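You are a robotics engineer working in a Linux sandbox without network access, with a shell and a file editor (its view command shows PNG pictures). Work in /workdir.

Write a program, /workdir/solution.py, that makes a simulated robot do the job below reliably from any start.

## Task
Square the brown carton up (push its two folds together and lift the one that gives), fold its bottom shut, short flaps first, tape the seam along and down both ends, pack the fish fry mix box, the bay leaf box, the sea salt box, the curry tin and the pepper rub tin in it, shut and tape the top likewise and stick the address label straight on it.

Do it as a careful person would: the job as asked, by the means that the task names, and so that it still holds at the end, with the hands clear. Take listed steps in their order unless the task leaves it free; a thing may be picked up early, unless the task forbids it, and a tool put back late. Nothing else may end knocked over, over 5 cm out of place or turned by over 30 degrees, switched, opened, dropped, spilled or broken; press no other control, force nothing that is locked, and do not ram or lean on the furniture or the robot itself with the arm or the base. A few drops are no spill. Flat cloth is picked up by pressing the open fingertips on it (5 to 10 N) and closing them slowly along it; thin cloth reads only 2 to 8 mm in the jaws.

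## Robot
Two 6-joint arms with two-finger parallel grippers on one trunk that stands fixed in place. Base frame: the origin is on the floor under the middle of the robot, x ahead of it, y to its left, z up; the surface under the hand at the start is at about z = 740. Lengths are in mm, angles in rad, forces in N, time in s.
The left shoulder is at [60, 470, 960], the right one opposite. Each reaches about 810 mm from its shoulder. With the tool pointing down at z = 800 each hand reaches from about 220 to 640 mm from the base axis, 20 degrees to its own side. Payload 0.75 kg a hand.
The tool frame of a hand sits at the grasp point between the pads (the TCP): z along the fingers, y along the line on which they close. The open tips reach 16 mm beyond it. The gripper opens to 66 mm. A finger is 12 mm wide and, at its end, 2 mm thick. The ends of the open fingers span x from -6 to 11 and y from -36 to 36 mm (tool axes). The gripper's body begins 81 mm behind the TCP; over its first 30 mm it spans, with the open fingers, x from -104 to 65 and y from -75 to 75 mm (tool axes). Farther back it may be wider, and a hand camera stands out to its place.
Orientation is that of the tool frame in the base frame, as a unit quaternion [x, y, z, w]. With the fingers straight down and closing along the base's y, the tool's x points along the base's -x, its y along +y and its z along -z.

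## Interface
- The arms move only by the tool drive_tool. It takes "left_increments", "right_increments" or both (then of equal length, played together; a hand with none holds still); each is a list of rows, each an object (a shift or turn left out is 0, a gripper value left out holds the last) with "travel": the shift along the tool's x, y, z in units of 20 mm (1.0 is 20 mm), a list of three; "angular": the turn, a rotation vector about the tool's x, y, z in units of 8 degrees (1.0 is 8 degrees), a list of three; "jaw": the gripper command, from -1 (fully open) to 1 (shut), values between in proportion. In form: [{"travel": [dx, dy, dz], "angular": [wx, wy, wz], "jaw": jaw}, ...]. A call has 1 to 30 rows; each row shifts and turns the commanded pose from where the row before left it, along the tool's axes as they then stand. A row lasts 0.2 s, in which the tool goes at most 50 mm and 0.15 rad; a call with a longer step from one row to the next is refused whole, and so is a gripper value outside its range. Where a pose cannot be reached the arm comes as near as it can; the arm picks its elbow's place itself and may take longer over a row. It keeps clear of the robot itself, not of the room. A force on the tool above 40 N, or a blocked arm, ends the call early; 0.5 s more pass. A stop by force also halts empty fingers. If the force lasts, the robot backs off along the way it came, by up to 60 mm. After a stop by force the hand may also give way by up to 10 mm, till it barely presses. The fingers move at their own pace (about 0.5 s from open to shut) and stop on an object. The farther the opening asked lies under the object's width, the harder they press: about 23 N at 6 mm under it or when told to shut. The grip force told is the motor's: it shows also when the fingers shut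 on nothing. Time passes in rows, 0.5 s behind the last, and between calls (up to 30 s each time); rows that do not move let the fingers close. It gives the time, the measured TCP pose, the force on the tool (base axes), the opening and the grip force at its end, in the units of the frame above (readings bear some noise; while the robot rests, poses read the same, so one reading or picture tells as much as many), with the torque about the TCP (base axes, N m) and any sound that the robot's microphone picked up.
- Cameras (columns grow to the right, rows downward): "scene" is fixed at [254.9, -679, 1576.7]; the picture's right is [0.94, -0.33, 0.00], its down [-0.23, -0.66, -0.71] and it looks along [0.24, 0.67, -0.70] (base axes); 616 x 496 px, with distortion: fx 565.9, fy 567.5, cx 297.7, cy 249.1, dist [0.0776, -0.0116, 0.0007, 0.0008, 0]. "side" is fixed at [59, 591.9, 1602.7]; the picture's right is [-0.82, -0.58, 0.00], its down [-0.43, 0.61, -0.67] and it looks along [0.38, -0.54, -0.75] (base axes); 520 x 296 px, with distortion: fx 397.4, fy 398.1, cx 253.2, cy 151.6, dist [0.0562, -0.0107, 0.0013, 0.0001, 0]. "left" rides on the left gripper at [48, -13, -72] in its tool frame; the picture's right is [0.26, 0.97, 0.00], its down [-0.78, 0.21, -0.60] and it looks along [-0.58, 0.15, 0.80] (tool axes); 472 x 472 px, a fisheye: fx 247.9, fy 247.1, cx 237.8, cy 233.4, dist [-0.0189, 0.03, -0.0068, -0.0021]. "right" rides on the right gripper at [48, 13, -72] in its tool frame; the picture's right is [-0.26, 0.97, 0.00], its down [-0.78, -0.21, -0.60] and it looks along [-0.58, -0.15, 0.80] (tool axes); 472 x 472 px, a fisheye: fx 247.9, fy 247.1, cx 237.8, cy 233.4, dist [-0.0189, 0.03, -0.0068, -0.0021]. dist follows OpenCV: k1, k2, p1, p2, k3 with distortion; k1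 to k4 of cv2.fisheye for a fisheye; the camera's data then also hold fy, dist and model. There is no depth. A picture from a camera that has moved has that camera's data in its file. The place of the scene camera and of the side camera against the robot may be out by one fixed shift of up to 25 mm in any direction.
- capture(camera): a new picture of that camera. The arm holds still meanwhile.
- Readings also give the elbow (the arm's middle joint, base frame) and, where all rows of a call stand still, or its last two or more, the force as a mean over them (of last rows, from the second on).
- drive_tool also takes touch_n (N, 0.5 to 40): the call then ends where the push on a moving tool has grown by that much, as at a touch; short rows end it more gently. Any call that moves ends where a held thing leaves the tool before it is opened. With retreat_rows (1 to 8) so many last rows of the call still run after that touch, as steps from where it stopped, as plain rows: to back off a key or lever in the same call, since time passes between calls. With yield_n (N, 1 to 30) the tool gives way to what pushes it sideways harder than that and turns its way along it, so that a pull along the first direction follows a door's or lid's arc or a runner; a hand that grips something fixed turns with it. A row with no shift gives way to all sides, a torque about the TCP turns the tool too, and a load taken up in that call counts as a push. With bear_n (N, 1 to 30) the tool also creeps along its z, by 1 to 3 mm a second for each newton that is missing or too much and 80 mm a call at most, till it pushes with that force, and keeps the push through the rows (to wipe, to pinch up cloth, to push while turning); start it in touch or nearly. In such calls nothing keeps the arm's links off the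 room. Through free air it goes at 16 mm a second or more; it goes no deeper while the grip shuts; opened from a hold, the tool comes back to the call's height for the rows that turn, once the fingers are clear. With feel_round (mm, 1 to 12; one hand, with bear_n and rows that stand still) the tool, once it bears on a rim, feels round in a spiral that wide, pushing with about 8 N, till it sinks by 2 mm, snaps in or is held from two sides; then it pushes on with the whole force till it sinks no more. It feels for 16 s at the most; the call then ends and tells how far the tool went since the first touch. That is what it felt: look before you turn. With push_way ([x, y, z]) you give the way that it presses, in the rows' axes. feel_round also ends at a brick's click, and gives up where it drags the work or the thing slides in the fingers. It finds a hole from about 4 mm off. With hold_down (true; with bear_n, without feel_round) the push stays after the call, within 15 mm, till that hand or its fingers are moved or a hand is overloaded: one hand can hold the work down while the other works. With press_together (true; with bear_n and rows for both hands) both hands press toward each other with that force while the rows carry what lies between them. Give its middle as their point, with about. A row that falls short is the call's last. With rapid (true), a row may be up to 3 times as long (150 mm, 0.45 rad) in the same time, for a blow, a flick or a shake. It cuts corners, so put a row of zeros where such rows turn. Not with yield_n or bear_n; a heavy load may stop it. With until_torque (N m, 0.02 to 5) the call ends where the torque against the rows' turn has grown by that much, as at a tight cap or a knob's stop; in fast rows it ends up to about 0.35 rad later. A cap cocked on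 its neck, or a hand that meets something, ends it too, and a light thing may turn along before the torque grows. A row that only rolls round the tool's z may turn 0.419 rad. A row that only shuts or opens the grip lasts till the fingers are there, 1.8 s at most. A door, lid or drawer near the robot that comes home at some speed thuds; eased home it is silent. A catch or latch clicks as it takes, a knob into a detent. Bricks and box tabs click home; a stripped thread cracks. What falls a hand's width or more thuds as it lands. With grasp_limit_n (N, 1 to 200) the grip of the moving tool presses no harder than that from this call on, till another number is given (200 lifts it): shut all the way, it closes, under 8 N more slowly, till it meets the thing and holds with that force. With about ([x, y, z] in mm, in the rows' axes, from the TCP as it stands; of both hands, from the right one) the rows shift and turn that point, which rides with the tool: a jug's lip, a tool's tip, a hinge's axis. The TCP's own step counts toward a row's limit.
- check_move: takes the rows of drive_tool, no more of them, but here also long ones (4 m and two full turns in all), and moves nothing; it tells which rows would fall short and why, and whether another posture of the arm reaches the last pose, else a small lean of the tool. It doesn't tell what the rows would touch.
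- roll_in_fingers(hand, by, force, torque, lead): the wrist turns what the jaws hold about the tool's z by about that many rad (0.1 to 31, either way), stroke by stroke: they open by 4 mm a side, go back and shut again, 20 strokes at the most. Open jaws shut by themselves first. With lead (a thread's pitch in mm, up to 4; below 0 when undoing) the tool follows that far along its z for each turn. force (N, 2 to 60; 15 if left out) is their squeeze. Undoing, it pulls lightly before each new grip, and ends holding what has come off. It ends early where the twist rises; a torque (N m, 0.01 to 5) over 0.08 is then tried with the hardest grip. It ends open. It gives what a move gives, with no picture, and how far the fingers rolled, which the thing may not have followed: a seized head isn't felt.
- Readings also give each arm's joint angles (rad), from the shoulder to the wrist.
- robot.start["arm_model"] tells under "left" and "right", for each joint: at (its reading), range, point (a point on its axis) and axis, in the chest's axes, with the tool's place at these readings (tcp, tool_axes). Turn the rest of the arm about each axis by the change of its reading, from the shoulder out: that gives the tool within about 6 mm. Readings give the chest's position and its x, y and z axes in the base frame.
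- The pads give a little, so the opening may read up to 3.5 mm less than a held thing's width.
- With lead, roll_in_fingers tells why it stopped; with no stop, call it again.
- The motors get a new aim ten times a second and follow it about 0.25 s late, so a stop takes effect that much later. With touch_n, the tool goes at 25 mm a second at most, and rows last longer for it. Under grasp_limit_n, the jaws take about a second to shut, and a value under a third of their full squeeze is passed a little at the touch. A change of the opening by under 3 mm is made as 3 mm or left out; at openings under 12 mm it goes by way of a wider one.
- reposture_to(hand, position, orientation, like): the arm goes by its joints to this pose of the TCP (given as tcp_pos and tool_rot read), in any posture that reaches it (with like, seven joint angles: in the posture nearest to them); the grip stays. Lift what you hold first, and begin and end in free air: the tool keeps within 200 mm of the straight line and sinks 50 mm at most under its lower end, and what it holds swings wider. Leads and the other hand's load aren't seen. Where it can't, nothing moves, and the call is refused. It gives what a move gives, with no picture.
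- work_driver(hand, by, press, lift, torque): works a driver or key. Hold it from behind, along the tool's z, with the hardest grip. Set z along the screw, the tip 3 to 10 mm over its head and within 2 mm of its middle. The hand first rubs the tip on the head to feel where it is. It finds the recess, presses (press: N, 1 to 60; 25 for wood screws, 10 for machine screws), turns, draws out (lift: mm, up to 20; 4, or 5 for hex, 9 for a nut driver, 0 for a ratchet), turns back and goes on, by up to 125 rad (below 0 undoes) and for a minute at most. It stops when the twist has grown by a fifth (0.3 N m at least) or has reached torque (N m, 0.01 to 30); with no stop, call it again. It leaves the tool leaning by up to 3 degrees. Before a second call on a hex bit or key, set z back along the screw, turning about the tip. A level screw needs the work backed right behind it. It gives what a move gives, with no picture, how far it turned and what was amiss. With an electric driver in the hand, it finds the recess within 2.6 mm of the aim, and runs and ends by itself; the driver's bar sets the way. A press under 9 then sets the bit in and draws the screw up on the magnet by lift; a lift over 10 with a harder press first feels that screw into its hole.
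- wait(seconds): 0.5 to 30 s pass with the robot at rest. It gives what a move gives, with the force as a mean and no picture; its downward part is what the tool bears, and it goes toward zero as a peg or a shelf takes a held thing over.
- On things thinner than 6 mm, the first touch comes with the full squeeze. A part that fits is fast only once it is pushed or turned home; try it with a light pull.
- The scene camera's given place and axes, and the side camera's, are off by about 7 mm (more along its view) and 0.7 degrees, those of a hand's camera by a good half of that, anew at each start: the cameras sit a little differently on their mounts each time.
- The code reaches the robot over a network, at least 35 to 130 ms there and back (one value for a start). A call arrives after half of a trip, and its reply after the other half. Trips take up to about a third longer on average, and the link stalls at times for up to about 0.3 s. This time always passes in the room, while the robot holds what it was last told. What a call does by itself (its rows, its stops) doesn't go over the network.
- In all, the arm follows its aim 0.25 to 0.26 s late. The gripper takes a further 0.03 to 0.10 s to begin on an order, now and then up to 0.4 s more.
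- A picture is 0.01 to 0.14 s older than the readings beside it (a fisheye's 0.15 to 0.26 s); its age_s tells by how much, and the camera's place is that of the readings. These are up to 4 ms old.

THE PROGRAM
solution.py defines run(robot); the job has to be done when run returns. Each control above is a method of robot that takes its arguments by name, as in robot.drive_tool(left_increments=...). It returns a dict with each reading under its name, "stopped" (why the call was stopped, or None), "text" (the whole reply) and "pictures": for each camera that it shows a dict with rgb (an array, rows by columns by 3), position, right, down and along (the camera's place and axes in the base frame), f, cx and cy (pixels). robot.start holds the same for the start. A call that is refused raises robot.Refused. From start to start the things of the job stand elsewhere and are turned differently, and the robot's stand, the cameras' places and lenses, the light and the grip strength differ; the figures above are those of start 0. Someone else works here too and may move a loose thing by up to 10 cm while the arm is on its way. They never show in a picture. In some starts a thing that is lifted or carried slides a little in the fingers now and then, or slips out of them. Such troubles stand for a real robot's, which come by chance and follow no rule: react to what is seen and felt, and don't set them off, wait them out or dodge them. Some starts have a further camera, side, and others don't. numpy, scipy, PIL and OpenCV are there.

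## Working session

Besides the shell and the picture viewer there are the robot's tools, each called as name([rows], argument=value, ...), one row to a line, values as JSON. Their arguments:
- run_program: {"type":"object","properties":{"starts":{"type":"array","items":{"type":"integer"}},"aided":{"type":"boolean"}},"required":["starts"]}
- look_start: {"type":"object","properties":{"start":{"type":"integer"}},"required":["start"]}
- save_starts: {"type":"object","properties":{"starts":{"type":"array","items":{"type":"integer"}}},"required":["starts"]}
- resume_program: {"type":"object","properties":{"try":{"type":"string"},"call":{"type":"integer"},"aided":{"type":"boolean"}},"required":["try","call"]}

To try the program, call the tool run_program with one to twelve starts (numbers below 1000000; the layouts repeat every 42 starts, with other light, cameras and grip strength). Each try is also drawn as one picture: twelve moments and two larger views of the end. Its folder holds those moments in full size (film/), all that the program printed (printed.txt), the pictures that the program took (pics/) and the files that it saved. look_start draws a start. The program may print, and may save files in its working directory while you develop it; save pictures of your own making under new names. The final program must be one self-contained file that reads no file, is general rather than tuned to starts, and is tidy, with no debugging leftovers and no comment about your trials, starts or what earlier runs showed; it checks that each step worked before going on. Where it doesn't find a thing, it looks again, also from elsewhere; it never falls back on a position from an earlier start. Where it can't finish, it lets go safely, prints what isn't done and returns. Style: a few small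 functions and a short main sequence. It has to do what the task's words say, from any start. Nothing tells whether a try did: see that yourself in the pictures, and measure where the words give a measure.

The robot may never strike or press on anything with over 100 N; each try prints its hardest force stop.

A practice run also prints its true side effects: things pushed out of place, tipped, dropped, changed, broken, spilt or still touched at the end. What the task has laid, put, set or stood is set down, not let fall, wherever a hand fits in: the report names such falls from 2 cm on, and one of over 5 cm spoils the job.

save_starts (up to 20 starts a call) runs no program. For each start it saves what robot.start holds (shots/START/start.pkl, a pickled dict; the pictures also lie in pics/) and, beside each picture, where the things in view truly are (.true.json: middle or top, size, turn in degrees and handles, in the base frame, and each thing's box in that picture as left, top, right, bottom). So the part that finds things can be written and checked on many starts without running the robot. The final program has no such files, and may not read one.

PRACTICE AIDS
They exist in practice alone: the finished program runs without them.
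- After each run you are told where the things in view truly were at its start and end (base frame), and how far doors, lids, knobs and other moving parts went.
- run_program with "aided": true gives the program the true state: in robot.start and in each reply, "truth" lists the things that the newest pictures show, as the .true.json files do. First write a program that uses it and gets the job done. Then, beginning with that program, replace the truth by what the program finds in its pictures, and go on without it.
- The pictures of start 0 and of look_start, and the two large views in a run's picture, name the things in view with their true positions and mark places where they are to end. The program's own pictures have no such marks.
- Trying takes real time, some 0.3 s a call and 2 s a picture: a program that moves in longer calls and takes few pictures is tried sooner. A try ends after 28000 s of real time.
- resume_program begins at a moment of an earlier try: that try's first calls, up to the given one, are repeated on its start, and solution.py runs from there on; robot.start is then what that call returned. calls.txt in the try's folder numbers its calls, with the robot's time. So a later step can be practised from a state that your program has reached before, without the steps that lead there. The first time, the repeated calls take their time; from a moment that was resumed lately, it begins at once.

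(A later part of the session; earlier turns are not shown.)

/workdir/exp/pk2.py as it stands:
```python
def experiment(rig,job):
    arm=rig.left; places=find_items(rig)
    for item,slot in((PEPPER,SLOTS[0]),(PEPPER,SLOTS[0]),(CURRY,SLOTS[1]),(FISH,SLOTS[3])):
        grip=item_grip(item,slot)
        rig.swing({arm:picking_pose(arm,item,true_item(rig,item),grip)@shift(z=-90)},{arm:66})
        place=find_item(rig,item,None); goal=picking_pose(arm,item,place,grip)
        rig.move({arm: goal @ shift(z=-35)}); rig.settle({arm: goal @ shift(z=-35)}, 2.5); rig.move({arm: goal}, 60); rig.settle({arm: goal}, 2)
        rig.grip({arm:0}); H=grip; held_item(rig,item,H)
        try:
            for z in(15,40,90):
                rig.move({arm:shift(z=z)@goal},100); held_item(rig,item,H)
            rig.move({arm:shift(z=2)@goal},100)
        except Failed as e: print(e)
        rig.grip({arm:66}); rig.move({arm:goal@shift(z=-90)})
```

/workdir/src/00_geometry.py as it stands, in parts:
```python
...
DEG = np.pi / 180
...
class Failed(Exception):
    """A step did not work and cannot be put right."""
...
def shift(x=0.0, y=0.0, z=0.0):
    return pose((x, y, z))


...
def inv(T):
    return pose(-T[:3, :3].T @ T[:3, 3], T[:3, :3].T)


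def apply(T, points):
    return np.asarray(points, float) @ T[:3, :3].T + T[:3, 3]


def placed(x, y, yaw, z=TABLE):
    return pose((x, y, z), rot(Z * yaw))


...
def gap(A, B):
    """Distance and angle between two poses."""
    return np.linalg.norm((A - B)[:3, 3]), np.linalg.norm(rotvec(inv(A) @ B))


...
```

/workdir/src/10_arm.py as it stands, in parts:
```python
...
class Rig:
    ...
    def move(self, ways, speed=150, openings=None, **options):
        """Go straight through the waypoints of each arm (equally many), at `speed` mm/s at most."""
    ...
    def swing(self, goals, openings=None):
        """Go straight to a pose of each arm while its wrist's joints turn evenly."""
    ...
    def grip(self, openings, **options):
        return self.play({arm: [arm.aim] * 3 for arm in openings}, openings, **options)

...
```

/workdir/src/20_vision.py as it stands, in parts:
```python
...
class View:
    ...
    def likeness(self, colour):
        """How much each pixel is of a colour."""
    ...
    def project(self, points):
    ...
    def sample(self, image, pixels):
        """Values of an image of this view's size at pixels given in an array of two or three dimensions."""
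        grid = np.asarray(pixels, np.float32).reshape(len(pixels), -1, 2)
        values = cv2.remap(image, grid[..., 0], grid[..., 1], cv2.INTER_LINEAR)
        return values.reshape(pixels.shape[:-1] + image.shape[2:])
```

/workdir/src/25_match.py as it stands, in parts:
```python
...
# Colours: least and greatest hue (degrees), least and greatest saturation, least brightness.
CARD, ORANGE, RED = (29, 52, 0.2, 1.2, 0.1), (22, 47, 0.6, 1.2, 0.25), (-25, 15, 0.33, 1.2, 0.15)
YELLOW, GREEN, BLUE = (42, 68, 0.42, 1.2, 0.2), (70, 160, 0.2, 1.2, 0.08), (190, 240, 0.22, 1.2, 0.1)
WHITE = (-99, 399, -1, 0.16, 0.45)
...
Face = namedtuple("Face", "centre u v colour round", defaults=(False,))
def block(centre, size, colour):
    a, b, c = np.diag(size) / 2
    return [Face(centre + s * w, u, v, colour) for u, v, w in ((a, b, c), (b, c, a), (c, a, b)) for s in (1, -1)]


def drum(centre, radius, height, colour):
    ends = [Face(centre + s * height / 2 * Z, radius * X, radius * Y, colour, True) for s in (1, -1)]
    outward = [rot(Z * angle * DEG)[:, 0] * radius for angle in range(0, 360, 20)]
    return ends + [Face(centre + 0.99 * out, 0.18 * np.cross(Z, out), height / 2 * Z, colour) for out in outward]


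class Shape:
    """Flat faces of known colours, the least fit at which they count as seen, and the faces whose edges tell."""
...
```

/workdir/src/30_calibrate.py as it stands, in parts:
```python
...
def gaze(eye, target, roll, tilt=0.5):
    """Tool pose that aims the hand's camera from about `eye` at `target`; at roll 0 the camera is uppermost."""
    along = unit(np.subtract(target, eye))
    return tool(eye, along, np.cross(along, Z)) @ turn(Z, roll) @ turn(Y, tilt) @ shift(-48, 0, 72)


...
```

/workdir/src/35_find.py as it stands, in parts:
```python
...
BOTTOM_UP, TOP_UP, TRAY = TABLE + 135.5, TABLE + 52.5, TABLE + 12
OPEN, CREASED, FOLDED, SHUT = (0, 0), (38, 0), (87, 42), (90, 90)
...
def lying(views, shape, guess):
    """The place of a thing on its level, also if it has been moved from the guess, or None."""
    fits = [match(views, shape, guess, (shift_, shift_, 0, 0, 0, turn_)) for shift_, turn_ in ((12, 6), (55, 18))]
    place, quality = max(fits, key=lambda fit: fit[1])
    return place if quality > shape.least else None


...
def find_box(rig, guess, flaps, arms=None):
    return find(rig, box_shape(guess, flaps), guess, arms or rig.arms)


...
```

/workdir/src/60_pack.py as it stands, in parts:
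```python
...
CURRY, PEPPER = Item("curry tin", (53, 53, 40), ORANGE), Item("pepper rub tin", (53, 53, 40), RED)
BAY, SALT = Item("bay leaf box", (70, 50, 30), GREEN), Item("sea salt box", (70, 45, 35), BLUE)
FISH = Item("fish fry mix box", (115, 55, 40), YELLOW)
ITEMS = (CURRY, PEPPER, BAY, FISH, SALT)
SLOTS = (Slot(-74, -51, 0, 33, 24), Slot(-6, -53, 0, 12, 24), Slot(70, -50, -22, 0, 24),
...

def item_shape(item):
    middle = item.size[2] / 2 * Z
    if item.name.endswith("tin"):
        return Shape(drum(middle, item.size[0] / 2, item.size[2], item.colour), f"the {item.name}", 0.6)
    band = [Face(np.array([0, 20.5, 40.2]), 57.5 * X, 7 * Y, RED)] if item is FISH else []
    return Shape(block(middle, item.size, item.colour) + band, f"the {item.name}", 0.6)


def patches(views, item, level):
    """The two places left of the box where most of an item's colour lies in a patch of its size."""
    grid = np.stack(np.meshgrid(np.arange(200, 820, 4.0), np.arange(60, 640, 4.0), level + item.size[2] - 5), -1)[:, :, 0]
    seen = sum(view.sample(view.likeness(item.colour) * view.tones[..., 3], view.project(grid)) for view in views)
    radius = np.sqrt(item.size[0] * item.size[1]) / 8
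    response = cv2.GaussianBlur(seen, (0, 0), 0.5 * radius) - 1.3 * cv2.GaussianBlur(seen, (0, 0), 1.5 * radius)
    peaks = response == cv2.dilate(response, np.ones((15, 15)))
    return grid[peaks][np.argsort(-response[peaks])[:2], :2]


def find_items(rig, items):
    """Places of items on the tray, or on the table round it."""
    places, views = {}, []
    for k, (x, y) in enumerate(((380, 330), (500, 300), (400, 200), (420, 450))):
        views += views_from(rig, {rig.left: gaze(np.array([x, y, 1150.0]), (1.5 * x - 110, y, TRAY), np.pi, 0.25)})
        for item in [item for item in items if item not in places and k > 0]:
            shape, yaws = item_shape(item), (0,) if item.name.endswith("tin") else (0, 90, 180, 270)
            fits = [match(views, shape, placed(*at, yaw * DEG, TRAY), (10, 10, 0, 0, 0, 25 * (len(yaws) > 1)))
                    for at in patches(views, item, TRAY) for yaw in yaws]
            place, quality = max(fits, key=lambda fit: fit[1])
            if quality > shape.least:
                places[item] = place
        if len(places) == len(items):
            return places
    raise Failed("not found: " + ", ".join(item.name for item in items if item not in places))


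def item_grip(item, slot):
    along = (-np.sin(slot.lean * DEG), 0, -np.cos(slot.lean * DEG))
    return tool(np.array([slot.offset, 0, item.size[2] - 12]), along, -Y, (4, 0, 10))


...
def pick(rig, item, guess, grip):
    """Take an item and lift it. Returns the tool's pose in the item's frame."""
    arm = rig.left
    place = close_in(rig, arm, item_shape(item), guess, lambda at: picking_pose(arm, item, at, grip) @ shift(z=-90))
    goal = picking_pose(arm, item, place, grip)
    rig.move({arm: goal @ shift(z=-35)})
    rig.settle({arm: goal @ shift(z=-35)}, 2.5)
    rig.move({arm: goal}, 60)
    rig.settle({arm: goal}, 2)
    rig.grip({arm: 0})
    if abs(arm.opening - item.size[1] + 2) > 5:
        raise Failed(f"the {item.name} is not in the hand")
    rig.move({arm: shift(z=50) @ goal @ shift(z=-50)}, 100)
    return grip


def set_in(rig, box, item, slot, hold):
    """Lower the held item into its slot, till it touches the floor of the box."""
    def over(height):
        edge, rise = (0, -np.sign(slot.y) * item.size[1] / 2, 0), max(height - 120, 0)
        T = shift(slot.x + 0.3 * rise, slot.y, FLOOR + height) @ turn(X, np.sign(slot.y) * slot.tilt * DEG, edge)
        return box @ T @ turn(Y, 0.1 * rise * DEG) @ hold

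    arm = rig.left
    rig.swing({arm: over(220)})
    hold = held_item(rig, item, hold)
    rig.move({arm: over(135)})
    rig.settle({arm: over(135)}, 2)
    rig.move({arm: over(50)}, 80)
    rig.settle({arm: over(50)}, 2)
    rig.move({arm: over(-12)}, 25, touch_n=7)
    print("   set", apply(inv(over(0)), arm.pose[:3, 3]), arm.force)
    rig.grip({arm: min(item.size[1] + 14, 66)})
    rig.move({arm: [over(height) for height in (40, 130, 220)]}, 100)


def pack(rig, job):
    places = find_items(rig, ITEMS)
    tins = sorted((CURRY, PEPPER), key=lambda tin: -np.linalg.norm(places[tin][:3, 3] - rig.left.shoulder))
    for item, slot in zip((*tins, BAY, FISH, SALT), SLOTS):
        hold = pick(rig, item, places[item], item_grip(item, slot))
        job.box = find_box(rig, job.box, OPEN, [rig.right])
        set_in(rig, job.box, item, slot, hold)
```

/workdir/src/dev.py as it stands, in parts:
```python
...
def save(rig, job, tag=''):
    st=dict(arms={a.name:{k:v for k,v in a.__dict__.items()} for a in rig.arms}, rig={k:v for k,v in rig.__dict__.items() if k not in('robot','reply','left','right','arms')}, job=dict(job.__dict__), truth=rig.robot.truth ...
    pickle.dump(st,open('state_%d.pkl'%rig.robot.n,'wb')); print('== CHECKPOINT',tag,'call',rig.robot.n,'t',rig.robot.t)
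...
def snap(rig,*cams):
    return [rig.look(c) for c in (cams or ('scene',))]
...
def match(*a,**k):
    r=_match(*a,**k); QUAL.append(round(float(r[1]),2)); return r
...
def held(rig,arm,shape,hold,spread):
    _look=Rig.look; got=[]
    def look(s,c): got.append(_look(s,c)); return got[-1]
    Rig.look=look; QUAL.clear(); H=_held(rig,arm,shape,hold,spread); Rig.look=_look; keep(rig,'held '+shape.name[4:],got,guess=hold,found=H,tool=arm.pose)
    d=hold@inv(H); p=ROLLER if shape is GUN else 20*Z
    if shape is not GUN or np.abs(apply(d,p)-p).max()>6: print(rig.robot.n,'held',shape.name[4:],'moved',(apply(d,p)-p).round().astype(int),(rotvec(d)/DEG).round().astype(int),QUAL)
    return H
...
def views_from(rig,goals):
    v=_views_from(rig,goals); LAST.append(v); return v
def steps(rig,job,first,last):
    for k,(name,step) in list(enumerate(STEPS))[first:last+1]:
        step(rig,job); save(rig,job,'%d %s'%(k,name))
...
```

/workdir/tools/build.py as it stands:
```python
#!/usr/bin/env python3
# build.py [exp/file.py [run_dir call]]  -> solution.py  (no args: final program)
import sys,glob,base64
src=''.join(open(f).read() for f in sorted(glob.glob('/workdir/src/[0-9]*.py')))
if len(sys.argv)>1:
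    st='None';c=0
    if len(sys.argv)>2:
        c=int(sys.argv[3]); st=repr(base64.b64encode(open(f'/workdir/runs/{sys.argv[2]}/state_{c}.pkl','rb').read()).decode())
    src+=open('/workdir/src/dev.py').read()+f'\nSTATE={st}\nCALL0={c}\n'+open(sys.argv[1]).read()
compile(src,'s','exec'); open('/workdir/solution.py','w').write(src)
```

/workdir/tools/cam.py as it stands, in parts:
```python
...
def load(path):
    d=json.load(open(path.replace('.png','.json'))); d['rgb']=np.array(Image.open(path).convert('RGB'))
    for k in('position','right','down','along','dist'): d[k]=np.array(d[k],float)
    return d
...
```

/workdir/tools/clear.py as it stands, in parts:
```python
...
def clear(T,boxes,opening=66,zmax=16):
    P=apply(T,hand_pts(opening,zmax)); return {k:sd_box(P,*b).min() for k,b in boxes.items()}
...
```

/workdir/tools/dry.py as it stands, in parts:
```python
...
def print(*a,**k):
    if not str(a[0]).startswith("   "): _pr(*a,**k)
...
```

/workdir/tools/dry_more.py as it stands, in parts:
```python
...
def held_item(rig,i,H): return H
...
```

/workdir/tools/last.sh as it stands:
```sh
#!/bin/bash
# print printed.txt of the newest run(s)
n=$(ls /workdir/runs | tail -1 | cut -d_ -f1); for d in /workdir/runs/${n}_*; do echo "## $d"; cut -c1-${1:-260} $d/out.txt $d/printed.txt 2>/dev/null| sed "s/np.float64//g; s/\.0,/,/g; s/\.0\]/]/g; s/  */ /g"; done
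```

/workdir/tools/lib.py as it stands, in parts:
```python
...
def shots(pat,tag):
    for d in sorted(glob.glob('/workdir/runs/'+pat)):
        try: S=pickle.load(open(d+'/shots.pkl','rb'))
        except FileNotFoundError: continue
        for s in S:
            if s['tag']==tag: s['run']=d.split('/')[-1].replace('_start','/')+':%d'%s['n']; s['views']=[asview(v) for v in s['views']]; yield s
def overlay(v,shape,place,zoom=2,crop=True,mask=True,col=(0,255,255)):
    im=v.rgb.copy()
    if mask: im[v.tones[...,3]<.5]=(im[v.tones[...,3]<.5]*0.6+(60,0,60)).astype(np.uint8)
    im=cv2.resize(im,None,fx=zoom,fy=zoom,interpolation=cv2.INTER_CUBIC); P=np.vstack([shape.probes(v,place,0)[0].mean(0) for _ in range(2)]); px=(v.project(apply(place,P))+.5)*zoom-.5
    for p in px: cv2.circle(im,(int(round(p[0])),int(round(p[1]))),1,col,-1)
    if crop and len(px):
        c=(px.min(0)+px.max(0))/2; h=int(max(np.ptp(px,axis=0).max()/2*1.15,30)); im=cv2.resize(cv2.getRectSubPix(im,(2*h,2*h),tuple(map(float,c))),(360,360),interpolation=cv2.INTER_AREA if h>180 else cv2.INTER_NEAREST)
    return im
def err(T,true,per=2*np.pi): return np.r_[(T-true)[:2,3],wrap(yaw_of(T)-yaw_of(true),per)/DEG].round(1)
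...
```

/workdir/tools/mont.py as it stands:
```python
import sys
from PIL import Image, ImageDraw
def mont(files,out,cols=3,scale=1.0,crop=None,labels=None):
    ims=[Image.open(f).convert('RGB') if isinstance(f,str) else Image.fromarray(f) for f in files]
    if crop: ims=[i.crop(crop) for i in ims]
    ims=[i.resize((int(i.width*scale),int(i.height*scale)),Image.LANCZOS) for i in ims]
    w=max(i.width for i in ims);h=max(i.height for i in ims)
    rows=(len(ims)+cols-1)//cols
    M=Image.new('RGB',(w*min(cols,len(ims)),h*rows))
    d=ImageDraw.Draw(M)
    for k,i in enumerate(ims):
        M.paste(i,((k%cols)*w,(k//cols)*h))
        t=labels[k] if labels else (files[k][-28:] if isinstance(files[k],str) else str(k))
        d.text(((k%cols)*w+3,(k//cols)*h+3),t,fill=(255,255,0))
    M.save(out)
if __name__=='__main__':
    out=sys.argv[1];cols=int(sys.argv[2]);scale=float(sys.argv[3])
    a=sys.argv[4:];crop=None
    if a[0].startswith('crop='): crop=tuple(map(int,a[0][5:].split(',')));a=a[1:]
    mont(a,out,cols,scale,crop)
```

View /tmp/a.png

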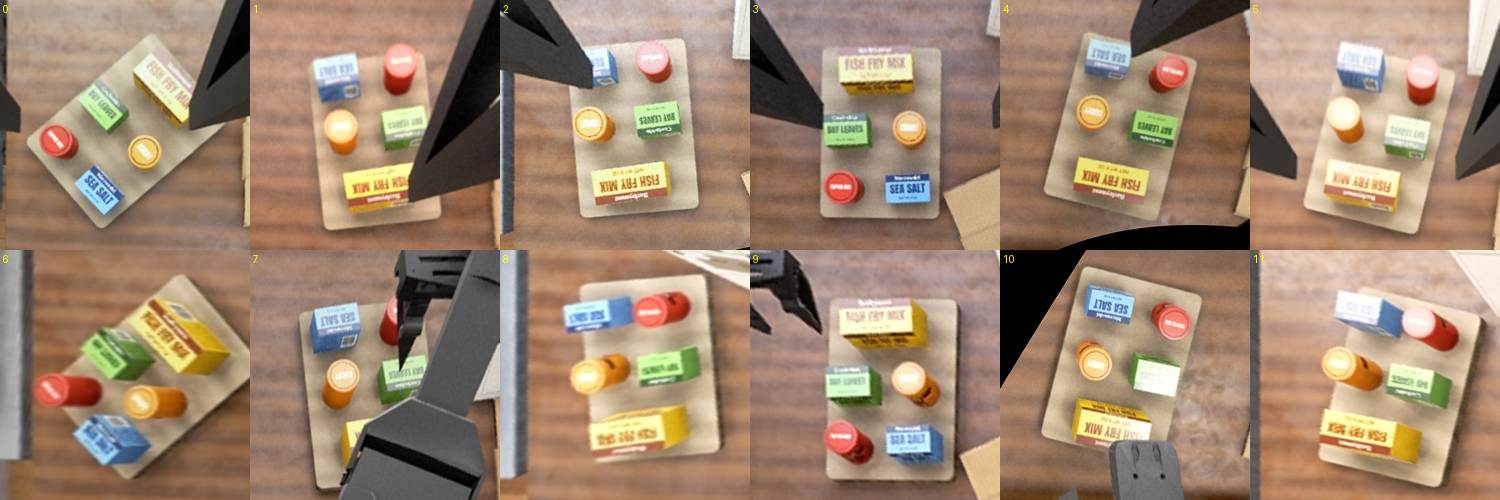

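```bash
cd /workdir/tools && cat > t_d.py <<'E'
from lib import *
import time
def true(s,i):
    t=s['truth'][i.name]; return placed(*t['centre'][:2],t['yaw']*DEG,TRAY)
def tin(item,r,h): return Shape(drum(h/2*Z,r,h,item.colour),'',.6)
ims=[];L=[]
for s in shots('084*','item'):
    if not s['views']: print(s['run'],s['name'],'no view'); continue
    item=[i for i in ITEMS if i.name==s['name']][0]; shape=item_shape(item); o=[]
    if item.name not in s['truth']: print(s['run'],s['name'],'no truth'); continue
    for shape in([shape,tin(item,25.7,38.5),tin(item,25,38)] if item.name.endswith('tin') else [shape]):
        T,q=match(s['views'],shape,true(s,item),(12,12,0,0,0,6*(item.size[0]>60))); o+=[err(T,true(s,item)),round(q,2)]
    print(s['run'],item.name[:5],*o); ims.append(overlay(s['views'][0],shape,T,3)); L.append(s['run'])
mont(ims,'/tmp/a.png',10,.44,labels=L)
E
time python3 t_d.py
```

```text
084/43:53 curry [ 1.2 -1.2  0. ] 0.75 [ 1.3 -0.1  0. ] 0.93 [1.6 0.7 0. ] 1.0
084/43:57 peppe [1.3 0.4 0. ] 0.76 [1.3 1.6 0. ] 1.03 [0.5 1.9 0. ] 0.93
084/43:61 bay l [-0.1 -0.3 -0.5] 1.16
084/43:65 fish  [ 2.5  1.2 -0.8] 0.58
084/43:69 sea s [ 1.5  2.1 -0.2] 0.95
084/47:52 curry [-1.3  0.3  0. ] 0.87 [-2.2  0.9  0. ] 1.04 [-3.   1.5  0. ] 1.04
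084/47:56 peppe [-1.7 -0.3  0. ] 0.76 [-2.1  0.1  0. ] 1.06 [-2.4 -0.1  0. ] 0.87
084/47:60 bay l [-1.4 -0.3  0.3] 0.79
084/47:64 fish  [-2.1  0.7 -0.2] 0.7
084/47:68 sea s [ 2.4  2.3 -0.1] 0.49
084/54:54 curry [-0.4  3.5  0. ] 0.89 [0.2 1.8 0. ] 1.02 [0.1 2.1 0. ] 0.96
084/54:58 peppe [2.6 0.8 0. ] 0.76 [1.8 1.1 0. ] 0.71 [ 1.6 -0.6  0. ] 0.54
084/54:62 bay l [ 1.4 -1.2  0.1] 1.23
084/54:66 fish  [ 0.6  1.7 -0.4] 0.88
084/54:70 sea s [1.8 0.6 0.1] 0.9
084/61:54 curry [ 1.4 -3.3  0. ] 1.08 [ 1.1 -3.1  0. ] 1.05 [ 0.9 -2.4  0. ] 1.0
084/61:58 peppe [-1.2 -1.8  0. ] 1.1 [-0.2 -2.   0. ] 0.81 [ 0.5 -1.   0. ] 0.78
084/61:62 bay l [-1.3  1.8  0.2] 1.41
084/61:66 fish  [ 0.2 -3.9  0.3] 1.11
084/61:70 sea s [-0.4 -1.2  0.2] 1.49
084/63:53 curry [3.3 0.  0. ] 0.82 [ 2.2 -0.7  0. ] 1.0 [ 1.7 -1.   0. ] 1.01
084/63:57 peppe [ 2.2 -1.5  0. ] 0.73 [ 2.8 -2.   0. ] 0.94 [ 3.2 -2.3  0. ] 0.79
084/63:61 bay l [ 1.5 -0.6 -0.2] 0.86
084/63:65 fish  [ 2.3  1.9 -0.3] 0.65
084/63:69 sea s [ 2.9  0.5 -1. ] 0.8
084/70:55 curry [ 1.1 -2.7  0. ] 0.77 [ 0.1 -2.5  0. ] 0.92 [-0.7 -1.8  0. ] 0.87
084/70:59 peppe [0.2 0.9 0. ] 0.6 [-1.   0.5  0. ] 0.65 [-0.9 -0.4  0. ] 0.65
084/70:63 bay l [-0.8 -0.2  0.2] 1.18
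084/70:67 fish  [-0.7  0.7 -0.3] 0.58
084/70:71 sea s [-0.7 -3.2  0.1] 0.6
real	0m25.044s
user	0m24.296s
sys	0m2.555s
```

View /tmp/a.png

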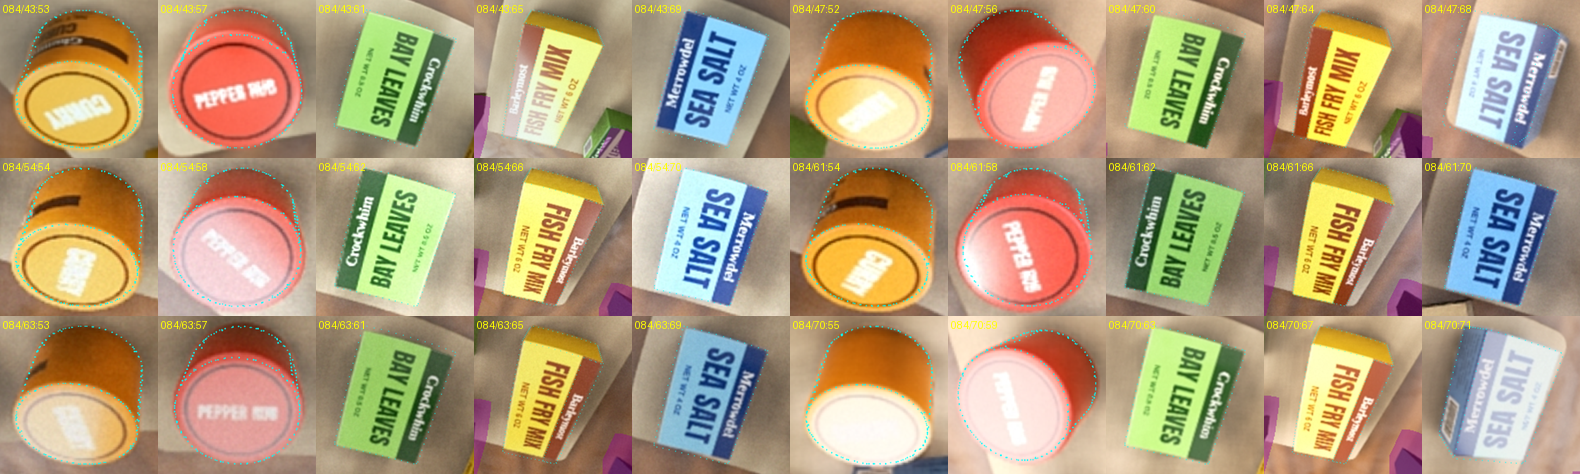

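```bash
cd /workdir && cat > tools/ed.py <<'E'
def sub(f,a,b,n=1):
    f='/workdir/src/'+f if '/' not in f else f
    s=open(f).read(); assert s.count(a)>=1,(f,a); open(f,'w').write(s.replace(a,b) if n==0 else s.replace(a,b,n))
def cut(f,a,b,new=''):
    """replace from the start of a up to (not including) b; b None = to the end"""
    f='/workdir/src/'+f if '/' not in f else f
    s=open(f).read(); i=s.index(a); j=len(s) if b is None else s.index(b,i+1); open(f,'w').write(s[:i]+new+s[j:])
E
cd tools && python3 - <<'E'
from ed import *
sub('25_match.py','(42, 68, 0.42, 1.2, 0.2), (70, 160, 0.2, 1.2, 0.08), (190, 240, 0.22, 1.2, 0.1)','(43, 68, 0.3, 1.2, 0.2), (70, 160, 0.13, 1.2, 0.08), (185, 250, 0.13, 1.2, 0.2)')
sub('25_match.py','(22, 47, 0.6, 1.2, 0.25), (-25, 15, 0.33, 1.2, 0.15)','(22, 47, 0.58, 1.2, 0.25), (-25, 14, 0.27, 1.2, 0.15)')
cut('60_pack.py','def item_shape','def item_grip','''def item_shape(item):
    if item in TINS:
        return Shape(drum(19.5 * Z, 25.8, 39, item.colour), f"the {item.name}", 0.45)
    band = [Face(np.array([0, 20.5, 40.2]), 57.5 * X, 7 * Y, RED)] if item is FISH else []
    return Shape(block(item.size[2] / 2 * Z, item.size, item.colour) + band, f"the {item.name}", 0.45)


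def sight_item(views, item, near):
    """The best fit of an item on patches of its colour and size, the nearer to a point the better, or None."""
    grid = np.stack(np.meshgrid(np.arange(200, 820, 4.0), np.arange(60, 640, 4.0), TRAY + item.size[2] - 8), -1)[:, :, 0]
    seen = sum(view.sample(view.likeness(item.colour) * view.tones[..., 3], view.project(grid)) for view in views)
    radius, shape = np.sqrt(item.size[0] * item.size[1]) / 8, item_shape(item)
    response = cv2.GaussianBlur(seen, (0, 0), 0.5 * radius) - 1.3 * cv2.GaussianBlur(seen, (0, 0), 1.5 * radius)
    response *= np.exp(-(np.linalg.norm(grid[..., :2] - near, axis=-1) / 270) ** 4)
    peaks = (response == cv2.dilate(response, np.ones((15, 15)))) & (response >= 0.4 * response.max())
    fits = [match(views, shape, placed(x, y, yaw * DEG, TRAY), (10, 10, 0, 0, 0, 0 if item in TINS else 25))
            for x, y, _ in grid[peaks][np.argsort(-response[peaks])[:3]] for yaw in range(0, 1 if item in TINS else 360, 90)]
    place, quality = max(fits, key=lambda fit: fit[1], default=(None, 0))
    return place if quality > shape.least else None


def find_items(rig):
    places, views = {}, []
    for k, (x, y) in enumerate(((340, 330), (450, 300), (400, 200), (420, 450))):
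        views += views_from(rig, {rig.left: gaze(np.array([x, y, 1130.0]), (1.7 * x - 150, y, TRAY), np.pi, 0.2)})
        for item in [item for item in ITEMS if item not in places and k > 0]:
            place = sight_item(views, item, np.mean([T[:2, 3] for T in places.values()] or [(510, 330)], axis=0))
            if place is not None:
                places[item] = place
        if len(places) == len(ITEMS):
            return places
    raise Failed("not found: " + ", ".join(item.name for item in ITEMS if item not in places))


''')
sub('60_pack.py','ITEMS = (CURRY, PEPPER, BAY, FISH, SALT)','ITEMS, TINS = (BAY, FISH, SALT, CURRY, PEPPER), (CURRY, PEPPER)')
sub('60_pack.py','item.name.endswith("tin")','item in TINS')
sub('60_pack.py','find_items(rig, ITEMS)','find_items(rig)')
sub('60_pack.py','sorted((CURRY, PEPPER), key','sorted(TINS, key')
sub('60_pack.py','''    hold = held_item(rig, item, hold)
''','''    seen = held(rig, arm, item_shape(item), hold, (4, 1.5, 4, 2, 6, 2))
    hold = shift(*middle - apply(hold @ inv(seen), middle)) @ hold
''')
sub('60_pack.py','''    arm = rig.left
    rig.swing({arm: over(220)})''','''    arm, middle = rig.left, item.size[2] / 2 * Z
    rig.swing({arm: over(220)})''')
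E
cat > t_d.py <<'E'
from lib import *
import time
def true(s,i):
    t=s['truth'][i.name]; return placed(*t['centre'][:2],t['yaw']*DEG,TRAY)
_m=match; Q=[]
def match(*a): r=_m(*a); Q.append(r[1]); return r
import lib; lib.match=match
for s in shots('08[34]*','items'):
    places={}; o=[]; t0=time.time()
    for item in ITEMS:
        Q.clear(); T=sight_item(s['views'][:1],item,np.mean([T[:2, 3] for T in places.values()] or [(510, 330)], axis=0))
        if T is not None: places[item]=T
        o+=[item.name[:3],T is not None and err(T,true(s,item),np.pi if item is not FISH else 7).round()[:3-(item in TINS)],'%.2f/%d'%(max(Q),len(Q))]
    print(s['run'],*o,round(time.time()-t0))
E
time python3 t_d.py
```

```text
083/71:214 bay [7. 0. 1.] 1.03/4 fis [ 7.  2. -0.] 1.05/4 sea [ 6. -2.  0.] 0.92/4 cur [ 5. -0.] 1.02/3 pep [ 6. -2.] 0.71/1 8
084/43:50 bay [ 1. -0. -1.] 1.15/4 fis False 0.35/4 sea [1. 1. 0.] 1.40/4 cur [4. 0.] 0.73/3 pep [2. 0.] 1.06/1 7
084/47:49 bay [-6. -1.  1.] 0.65/4 fis [-3.  1. -0.] 0.69/4 sea [-6. -1. -0.] 0.76/4 cur [-5. -0.] 0.93/2 pep [-5.  0.] 0.84/1 6
084/54:51 bay [ 4. -1.  1.] 1.18/4 fis [ 4. -1. -1.] 0.74/8 sea [ 3. -1.  0.] 0.52/4 cur [ 2. -2.] 0.83/2 pep [ 4. -1.] 0.71/1 10
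084/61:51 bay [ 1.  1. -2.] 0.91/4 fis [-1.  0. -0.] 0.58/12 sea [-0. -1. -0.] 1.50/4 cur [1. 0.] 0.90/3 pep [0. 0.] 1.11/1 12
084/63:50 bay [3. 1. 1.] 1.06/4 fis [ 5.  0. -0.] 1.03/4 sea [17.  7. 88.] 0.77/4 cur [3. 0.] 0.91/3 pep [ 2. -0.] 0.55/1 6
084/70:52 bay [-1. -1.  3.] 0.64/4 fis False 0.41/4 sea [-3. -2.  3.] 0.81/4 cur [-2. -2.] 0.88/2 pep [-2. -1.] 0.85/1 7
real	0m55.836s
user	0m54.800s
sys	0m5.241s
```

```bash
cd /workdir/tools && python3 - <<'E'
from ed import *
sub('35_find.py','''    fits = [match(views, shape, guess, (shift_, shift_, 0, 0, 0, turn_)) for shift_, turn_ in ((12, 6), (55, 18))]
''','''    fits = [match(views, shape, guess, (far, far, 0, 0, 0, askew)) for far, askew in ((12, 6), (12, 55), (55, 18))]
''')
sub('35_find.py','''    place, quality = max(fits, key=lambda fit: fit[1])
    return place if quality > shape.least else None
''','''    place, quality = max(fits, key=lambda fit: fit[1] - 0.08 * gap(fit[0], guess)[1])
    return place if quality > shape.least else None
''')
E
cd .. && cat > exp/pk3.py <<'E'
def experiment(rig,job):
    _set=set_in
    def si(rig,box,item,*a):
        _set(rig,box,item,*a); snap(rig,'scene'); save(rig,job,item.name)
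    globals()['set_in']=si
    steps(rig,job,6,6); job.box=find_box(rig,job.box,OPEN); save(rig,job,'looked')
E
python3 tools/build.py exp/pk3.py 082_start71 211
```

```text
(no output)
```

resume_program(try="082_start71", call=211, aided=true)

```text
start 71: the program ran to its end; ended at 404 s after 15 calls; force stops 0; side effects: pepper rub tin was let fall 4 cm into its place; picture: runs/085_start71/film.png
truly, at the start (base frame, mm): brown carton middle [409.0, -17.0, 742.0], turned -92.0 degrees; fish fry mix box middle [386.0, 238.0, 772.0], turned 113.0 degrees; brown carton inside top [364.0, -16.0, 828.0], turned -92.0 degrees; bay leaf box middle [497.0, 226.0, 767.0], turned 113.0 degrees; sea salt box middle [551.0, 356.0, 769.0], turned 113.0 degrees; curry tin middle [461.0, 325.0, 772.0], turned 110.0 degrees; pepper rub tin middle [587.0, 257.0, 772.0], turned 110.0 degrees; address label middle [653.0, -472.0, 815.0], turned -76.0 degrees; brown carton front bottom flap middle [315.0, -14.0, 742.0], turned to 0.0 degrees (shut 90.0, open 0.0); brown carton back bottom flap middle [310.0, -184.0, 752.0], turned to 0.0 degrees (shut 90.0, open 0.0); brown carton left bottom flap middle [320.0, 21.0, 749.0], turned to 0.0 degrees (shut 90.0, open 0.0); brown carton back wall middle [404.0, -187.0, 752.0], turned to 178.0 degrees (shut 90.0, open 0.0); brown carton left wall middle [410.0, 18.0, 749.0], turned to 2.0 degrees (shut 90.0, open 0.0); seasoning board middle [475.0, 271.0, 746.0], turned 110.0 degrees; brown carton front top flap middle [502.0, -20.0, 742.0], turned to 0.0 degrees (shut 90.0, open 0.0); brown carton back top flap middle [497.0, -190.0, 752.0], turned to 0.0 degrees (shut 90.0, open 0.0)
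truly, at the end (base frame, mm): brown carton middle [445.0, -14.0, 792.0], turned -75.0 degrees; fish fry mix box middle [386.0, 238.0, 772.0], turned 113.0 degrees; bay leaf box middle [497.0, 226.0, 767.0], turned 113.0 degrees; sea salt box middle [551.0, 356.0, 769.0], turned 113.0 degrees; curry tin middle [461.0, 325.0, 772.0], turned 110.0 degrees; pepper rub tin middle [568.0, 250.0, 772.0], turned 105.0 degrees; address label middle [653.0, -472.0, 815.0], turned -76.0 degrees; seasoning board middle [475.0, 271.0, 746.0], turned 110.0 degrees; brown carton right top flap middle [393.0, -154.0, 882.0], turned to -0.8 degrees (shut 90.0, open 0.0); brown carton back top flap middle [277.0, -57.0, 886.0], turned to 0.2 degrees (shut 90.0, open 0.0); brown carton right wall middle [393.0, -153.0, 792.0], turned to 90.5 degrees (shut 90.0, open 0.0); brown carton back wall middle [277.0, -57.0, 792.0], turned to 89.5 degrees (shut 90.0, open 0.0); brown carton left top flap middle [330.0, 82.0, 882.0], turned to 0.1 degrees (shut 90.0, open 0.0); brown carton front top flap middle [445.0, -14.0, 886.0], turned to -0.0 degrees (shut 90.0, open 0.0); brown carton left wall middle [330.0, 82.0, 792.0], turned to 90.5 degrees (shut 90.0, open 0.0); brown carton right bottom flap middle [382.0, -111.0, 745.0], turned to 89.8 degrees (shut 90.0, open 0.0)
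truly, parts that move: brown carton front bottom flap turns from 90 (shut) to 0 (open) degrees: 0 at the start, 0 to 0 on the way, 0 at the end; brown carton back bottom flap turns from 90 (shut) to 0 (open) degrees: 0 at the start, 0 to 90.1 on the way, 90.1 at the end; brown carton left bottom flap turns from 90 (shut) to 0 (open) degrees: 0 at the start, 0 to 89.8 on the way, 89.8 at the end; brown carton back wall turns from 90 (shut) to 0 (open) degrees: 178 at the start, 89.5 to 178 on the way, 89.5 at the end; brown carton left wall turns from 90 (shut) to 0 (open) degrees: 2 at the start, 2 to 90.5 on the way, 90.5 at the end; brown carton front top flap turns from 90 (shut) to 0 (open) degrees: 0 at the start, 0 to 0 on the way, -0 at the end; brown carton back top flap turns from 90 (shut) to 0 (open) degrees: 0 at the start, 0 to 0.2 on the way, 0.2 at the end; brown carton left top flap turns from 90 (shut) to 0 (open) degrees: 0.1 at the start, 0.1 to 0.1 on the way, 0.1 at the end
```

```bash
cd /workdir && tools/last.sh 250
```

```text
## /workdir/runs/085_start71
220 pepper rub tin (597 253 0)->(597 250 -7) q[1.12, 1.08, 1.07] err [ 6 -4 0]
 [226] STOPPED stopped in row 5 (left hand): the held thing left the tool; the commanded p
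226 FAILED C [449.2, -16.4, 792] -75.0 90 LW=90 RBF=90
 line 1424, in experiment
 line 1409, in steps
 line 1227, in pack
 line 1198, in pick
 line 263, in move
 line 1312, in _p
 line 250, in play
<run_path>.Failed: stopped in row 5 (left hand): the held thing left the tool; the commanded pose is now the measured one

== CHECKPOINT end call 226 t 403.8
min slack {}
```

```bash
cd /workdir && python3 - <<'E'
import pickle,numpy as np
for r in('082_start71','085_start71','083_start71'):
    L=pickle.load(open(f'runs/{r}/log.pkl','rb')); print(r)
    for n,name,d in L:
        if name=='drive_tool' and 219<=n<=229: print(n,d['time_s'],d['left_tcp_pos'],d['left_opening'],d['left_grip_force'],d['left_contact_force'],d.get('heard'),(d['stopped'] or '')[:50])
E
cat runs/085_start71/printed.txt | head; ls runs/085_start71 runs/085_start71/film
```

```text
082_start71
219 371.8 [582.3, 267.5, 793.9] 65.4 0.0 [-8.3, 4.0, 2.9] None 
220 372.6 [588.5, 269.8, 792.2] 65.4 0.0 [-8.3, 3.7, 1.9] None 
221 374.0 [590.1, 269.1, 792.6] 51.7 32.9 [-3.1, 2.0, 2.8] None 
222 376.2 [560.0, 262.3, 875.7] 0.0 25.9 [-2.5, 2.1, 0.0] None stopped in row 5 (left hand): the held thing left 
085_start71
221 397.2 [571.8, 259.7, 823.3] 65.4 0.1 [-8.3, 5.1, 1.7] None 
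222 398.2 [576.5, 258.4, 821.5] 65.4 0.1 [-8.7, 5.9, 1.2] None 
223 399.4 [587.3, 263.1, 793.5] 65.4 0.1 [-7.9, 5.8, 3.5] None 
224 400.2 [593.8, 265.3, 792.7] 65.4 0.1 [-8.6, 5.2, 2.8] None 
225 401.6 [595.1, 264.9, 793.1] 51.7 33.3 [-6.0, 3.2, 3.6] None 
226 403.8 [564.8, 257.1, 874.6] 0.0 23.8 [0.7, -1.9, 0.3] None stopped in row 5 (left hand): the held thing left 
083_start71
219 371.0 [581.9, 267.3, 793.5] 65.4 0.1 [-7.8, 3.4, 2.6] None 
220 371.8 [588.2, 269.6, 792.6] 65.4 0.1 [-7.8, 4.6, 1.9] None 
221 373.2 [589.0, 270.2, 792.7] 51.7 33.2 [-5.7, 3.2, 2.8] None 
223 374.2 [584.4, 271.8, 794.9] 51.7 33.1 [8.4, -4.9, -6.5] None 
225 375.3 [582.9, 272.5, 819.5] 51.7 32.8 [7.5, -3.4, -5.3] None 
227 376.6 [579.4, 272.1, 864.7] 51.7 33.0 [0.9, 0.1, -5.9] None 
229 378.4 [587.2, 269.3, 798.4] 51.7 33.2 [1.3, -0.1, 2.5] None 
runs/085_start71:
calls.txt
film
film.png
log.pkl
out.txt
pics
printed.txt
shots.pkl
solution.py
state_226.pkl

runs/085_start71/film:
00_362s.png
01_362s.png
02_362s.png
03_392s.png
04_392s.png
05_392s.png
06_392s.png
07_392s.png
08_392s.png
09_404s.png
10_404s.png
11_404s.png
```

```bash
cd /workdir/tools && python3 - <<'E'
from ed import *
cut('60_pack.py','def find_items','def item_grip','''def find_items(rig, items, near):
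    places, views = {}, []
    for k, (x, y) in enumerate(((340, 330), (450, 300), (400, 200), (420, 450))):
        views += views_from(rig, {rig.left: gaze(np.array([x, y, 1130.0]), (1.7 * x - 150, y, TRAY), np.pi, 0.2)})
        for item in [item for item in items if item not in places and k > 0]:
            place = sight_item(views, item, np.mean([T[:2, 3] for T in places.values()] or [near], axis=0))
            if place is not None:
                places[item] = place
        if len(places) == len(items):
            return places
    raise Failed("not found: " + ", ".join(item.name for item in items if item not in places))


''')
sub('60_pack.py','''    rig.move({arm: shift(z=50) @ goal @ shift(z=-50)}, 100)
    return grip
''','''    rig.move({arm: [shift(z=50) @ goal, shift(z=70) @ goal @ shift(z=-50)]}, 100)
    return grip


def fetch(rig, item, guess, grip):
    """Pick an item. Where it has been moved or slips out of the fingers, look for it again."""
    for _ in range(3):
        try:
            return pick(rig, item, guess, grip)
        except Failed as trouble:
            print(f"{trouble}; looking for the {item.name} again")
            rig.grip({rig.left: 66})
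            rig.move({rig.left: rig.left.goal @ shift(z=-60)})
            guess = find_items(rig, [item], guess[:2, 3])[item]
    return pick(rig, item, guess, grip)
''')
sub('60_pack.py','find_items(rig)','find_items(rig, ITEMS, (510, 330))')
sub('60_pack.py','hold = pick(rig, item, places','hold = fetch(rig, item, places')
E
cd ..; python3 tools/build.py exp/pk3.py 082_start71 211
```

```text
(no output)
```

resume_program(try="082_start71", call=211, aided=true)

```text
start 71: the program ran to its end; ended at 528 s after 97 calls; force stops 1, the hardest at 48 N; side effects: parcel left top is still touched; parcel fry mix is still touched; parcel front top is still touched; pepper rub tin was let fall 5 cm into its place; picture: runs/086_start71/film.png
truly, at the start (base frame, mm): brown carton middle [409.0, -17.0, 742.0], turned -92.0 degrees; fish fry mix box middle [386.0, 238.0, 772.0], turned 113.0 degrees; brown carton inside top [364.0, -16.0, 828.0], turned -92.0 degrees; bay leaf box middle [497.0, 226.0, 767.0], turned 113.0 degrees; sea salt box middle [551.0, 356.0, 769.0], turned 113.0 degrees; curry tin middle [461.0, 325.0, 772.0], turned 110.0 degrees; pepper rub tin middle [587.0, 257.0, 772.0], turned 110.0 degrees; address label middle [653.0, -472.0, 815.0], turned -76.0 degrees; brown carton front bottom flap middle [315.0, -14.0, 742.0], turned to 0.0 degrees (shut 90.0, open 0.0); brown carton back bottom flap middle [310.0, -184.0, 752.0], turned to 0.0 degrees (shut 90.0, open 0.0); brown carton left bottom flap middle [320.0, 21.0, 749.0], turned to 0.0 degrees (shut 90.0, open 0.0); brown carton back wall middle [404.0, -187.0, 752.0], turned to 178.0 degrees (shut 90.0, open 0.0); brown carton left wall middle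 [410.0, 18.0, 749.0], turned to 2.0 degrees (shut 90.0, open 0.0); seasoning board middle [475.0, 271.0, 746.0], turned 110.0 degrees; brown carton front top flap middle [502.0, -20.0, 742.0], turned to 0.0 degrees (shut 90.0, open 0.0); brown carton back top flap middle [497.0, -190.0, 752.0], turned to 0.0 degrees (shut 90.0, open 0.0)
truly, at the end (base frame, mm): brown carton middle [429.0, -103.0, 791.0], turned -63.0 degrees; fish fry mix box middle [362.0, -84.0, 859.0], turned -72.0 degrees; brown carton inside top [345.0, -146.0, 764.0], turned -63.0 degrees; bay leaf box middle [348.0, -55.0, 770.0], turned -55.0 degrees; sea salt box middle [551.0, 356.0, 769.0], turned 113.0 degrees; curry tin middle [396.0, -123.0, 769.0], turned 163.0 degrees; pepper rub tin middle [426.0, -185.0, 773.0], turned 19.0 degrees; address label middle [653.0, -472.0, 815.0], turned -76.0 degrees; brown carton left top flap middle [311.0, -21.0, 896.0], turned to -5.8 degrees (shut 90.0, open 0.0); brown carton front top flap middle [449.0, -92.0, 882.0], turned to -6.2 degrees (shut 90.0, open 0.0); brown carton left wall middle [297.0, -33.0, 808.0], turned to 90.5 degrees (shut 90.0, open 0.0); brown carton back top flap middle [293.0, -171.0, 917.0], turned to -0.1 degrees (shut 90.0, open 0.0); brown carton left bottom flap middle [308.0, -75.0, 762.0], turned to 89.7 degrees (shut 90.0, open 0.0); brown carton front bottom flap middle [382.0, -127.0, 750.0], turned to 90.0 degrees (shut 90.0, open 0.0); brown carton back wall middle [277.0, -179.0, 825.0], turned to 89.5 degrees (shut 90.0, open 0.0); brown carton back bottom flap middle [306.0, -164.0, 767.0], turned to 90.0 degrees (shut 90.0, open 0.0)
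truly, parts that move: brown carton front bottom flap turns from 90 (shut) to 0 (open) degrees: 0 at the start, 0 to 90.1 on the way, 90 at the end; brown carton back bottom flap turns from 90 (shut) to 0 (open) degrees: 0 at the start, 0 to 90.1 on the way, 90 at the end; brown carton left bottom flap turns from 90 (shut) to 0 (open) degrees: 0 at the start, 0 to 89.8 on the way, 89.7 at the end; brown carton back wall turns from 90 (shut) to 0 (open) degrees: 178 at the start, 89.5 to 178 on the way, 89.5 at the end; brown carton left wall turns from 90 (shut) to 0 (open) degrees: 2 at the start, 2 to 90.5 on the way, 90.5 at the end; brown carton front top flap turns from 90 (shut) to 0 (open) degrees: 0 at the start, -6.3 to 2.1 on the way, -6.2 at the end; brown carton back top flap turns from 90 (shut) to 0 (open) degrees: 0 at the start, -0.1 to 0.2 on the way, -0.1 at the end; brown carton left top flap turns from 90 (shut) to 0 (open) degrees: 0.1 at the start, -7 to 2.6 on the way, -5.8 at the end
```

```bash
cd /workdir && tools/last.sh 250
```

```text
## /workdir/runs/086_start71
220 pepper rub tin (597 253 0)->(597 250 4) q[1.09, 1.08, 1.1] err [ 6 -4 0]
229 box (365 -38 105)->(366 -33 104) q[0.7, 0.7, 0.71] err [ 1 5 -1] C [449.2, -16.4, 792] -75.0 90 LW=90 RBF=90
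 packed []
231 held pepper rub tin moved [-2 -2 -1] [ 0 1 -1] [0.88]
 set [-31.1 25.7 -41.4] [ 4.3 -7.6 -0.8]
== CHECKPOINT pepper rub tin call 242 t 423.1
245 curry tin (470 323 0)->(470 321 11) q[0.93, 0.94, 0.9] err [ 4 -2 0]
254 box (366 -33 104)->(359 -35 105) q[0.7, 0.68, 0.7] err [ 1 5 -1] C [442.2, -16.4, 792] -74.0 90 LW=90 RBF=90
 packed [('pepp', [-77, -45, -26], 84, 0)]
256 held curry tin moved [1 0 4] [-3 0 2] [0.72]
 set [-0.3 -1.4 4.2] [-1.5 0.7 2. ]
== CHECKPOINT curry tin call 264 t 454.9
267 bay leaf box (508 223 113)->(505 223 112) q[1.3, 1.31, 1.29] err [ 4 0 -1]
276 box (359 -35 105)->(359 -36 105) q[0.69, 0.7, 0.73] err [ 0 4 -1] C [442.2, -16.4, 792] -74.0 90 LBF=90 LW=90
 packed [('curr', [-7, -48, -30], 47, 0), ('pepp', [-76, -45, -26], 84, 0)]
278 held bay leaf box moved [-1 -1 -5] [3 3 0] [1.23]
 set [-2.8 -0.8 2.6] [-1.5 1.9 4.5]
== CHECKPOINT bay leaf box call 289 t 495.6
292 fish fry mix box (397 237 112)->(394 238 112) q[0.85, 0.82, 0.83] err [ 4 2 -1]
301 box (359 -36 105)->(359 -36 105) q[0.75, 0.78, 0.77] err [ 1 5 -1] C [441.2, -17.4, 792] -74.0 90 FBF=90 LBF=90 LTF=-7 LW=90
 packed [('bay ', [75, -38, -30], 9, 0), ('curr', [-6, -52, -30], 48, 0), ('pepp', [-75, -51, -26], 83, 0)]
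303 held fish fry mix box moved [-1 -1 -3] [ 0 0 -1] [0.58]
 [308] STOPPED stopped in row 1 (left hand): the force on the tool passed its limit at 48 
308 FAILED C [433.2, -105.4, 791] -63.0 79 BBF=90 FBF=90 FTF=-6 LBF=90 LTF=-6 LW=90
 line 1437, in experiment
 line 1422, in steps
 line 1242, in pack
 line 1435, in si
 line 1229, in set_in
 line 288, in settle
 line 1325, in _p
 line 250, in play
<run_path>.Failed: stopped in row 1 (left hand): the force on the tool passed its limit at 48 N (the readings are from after the stop); the commanded pose is now the measured one

== CHECKPOINT end call 308 t 527.6
min slack {}
```

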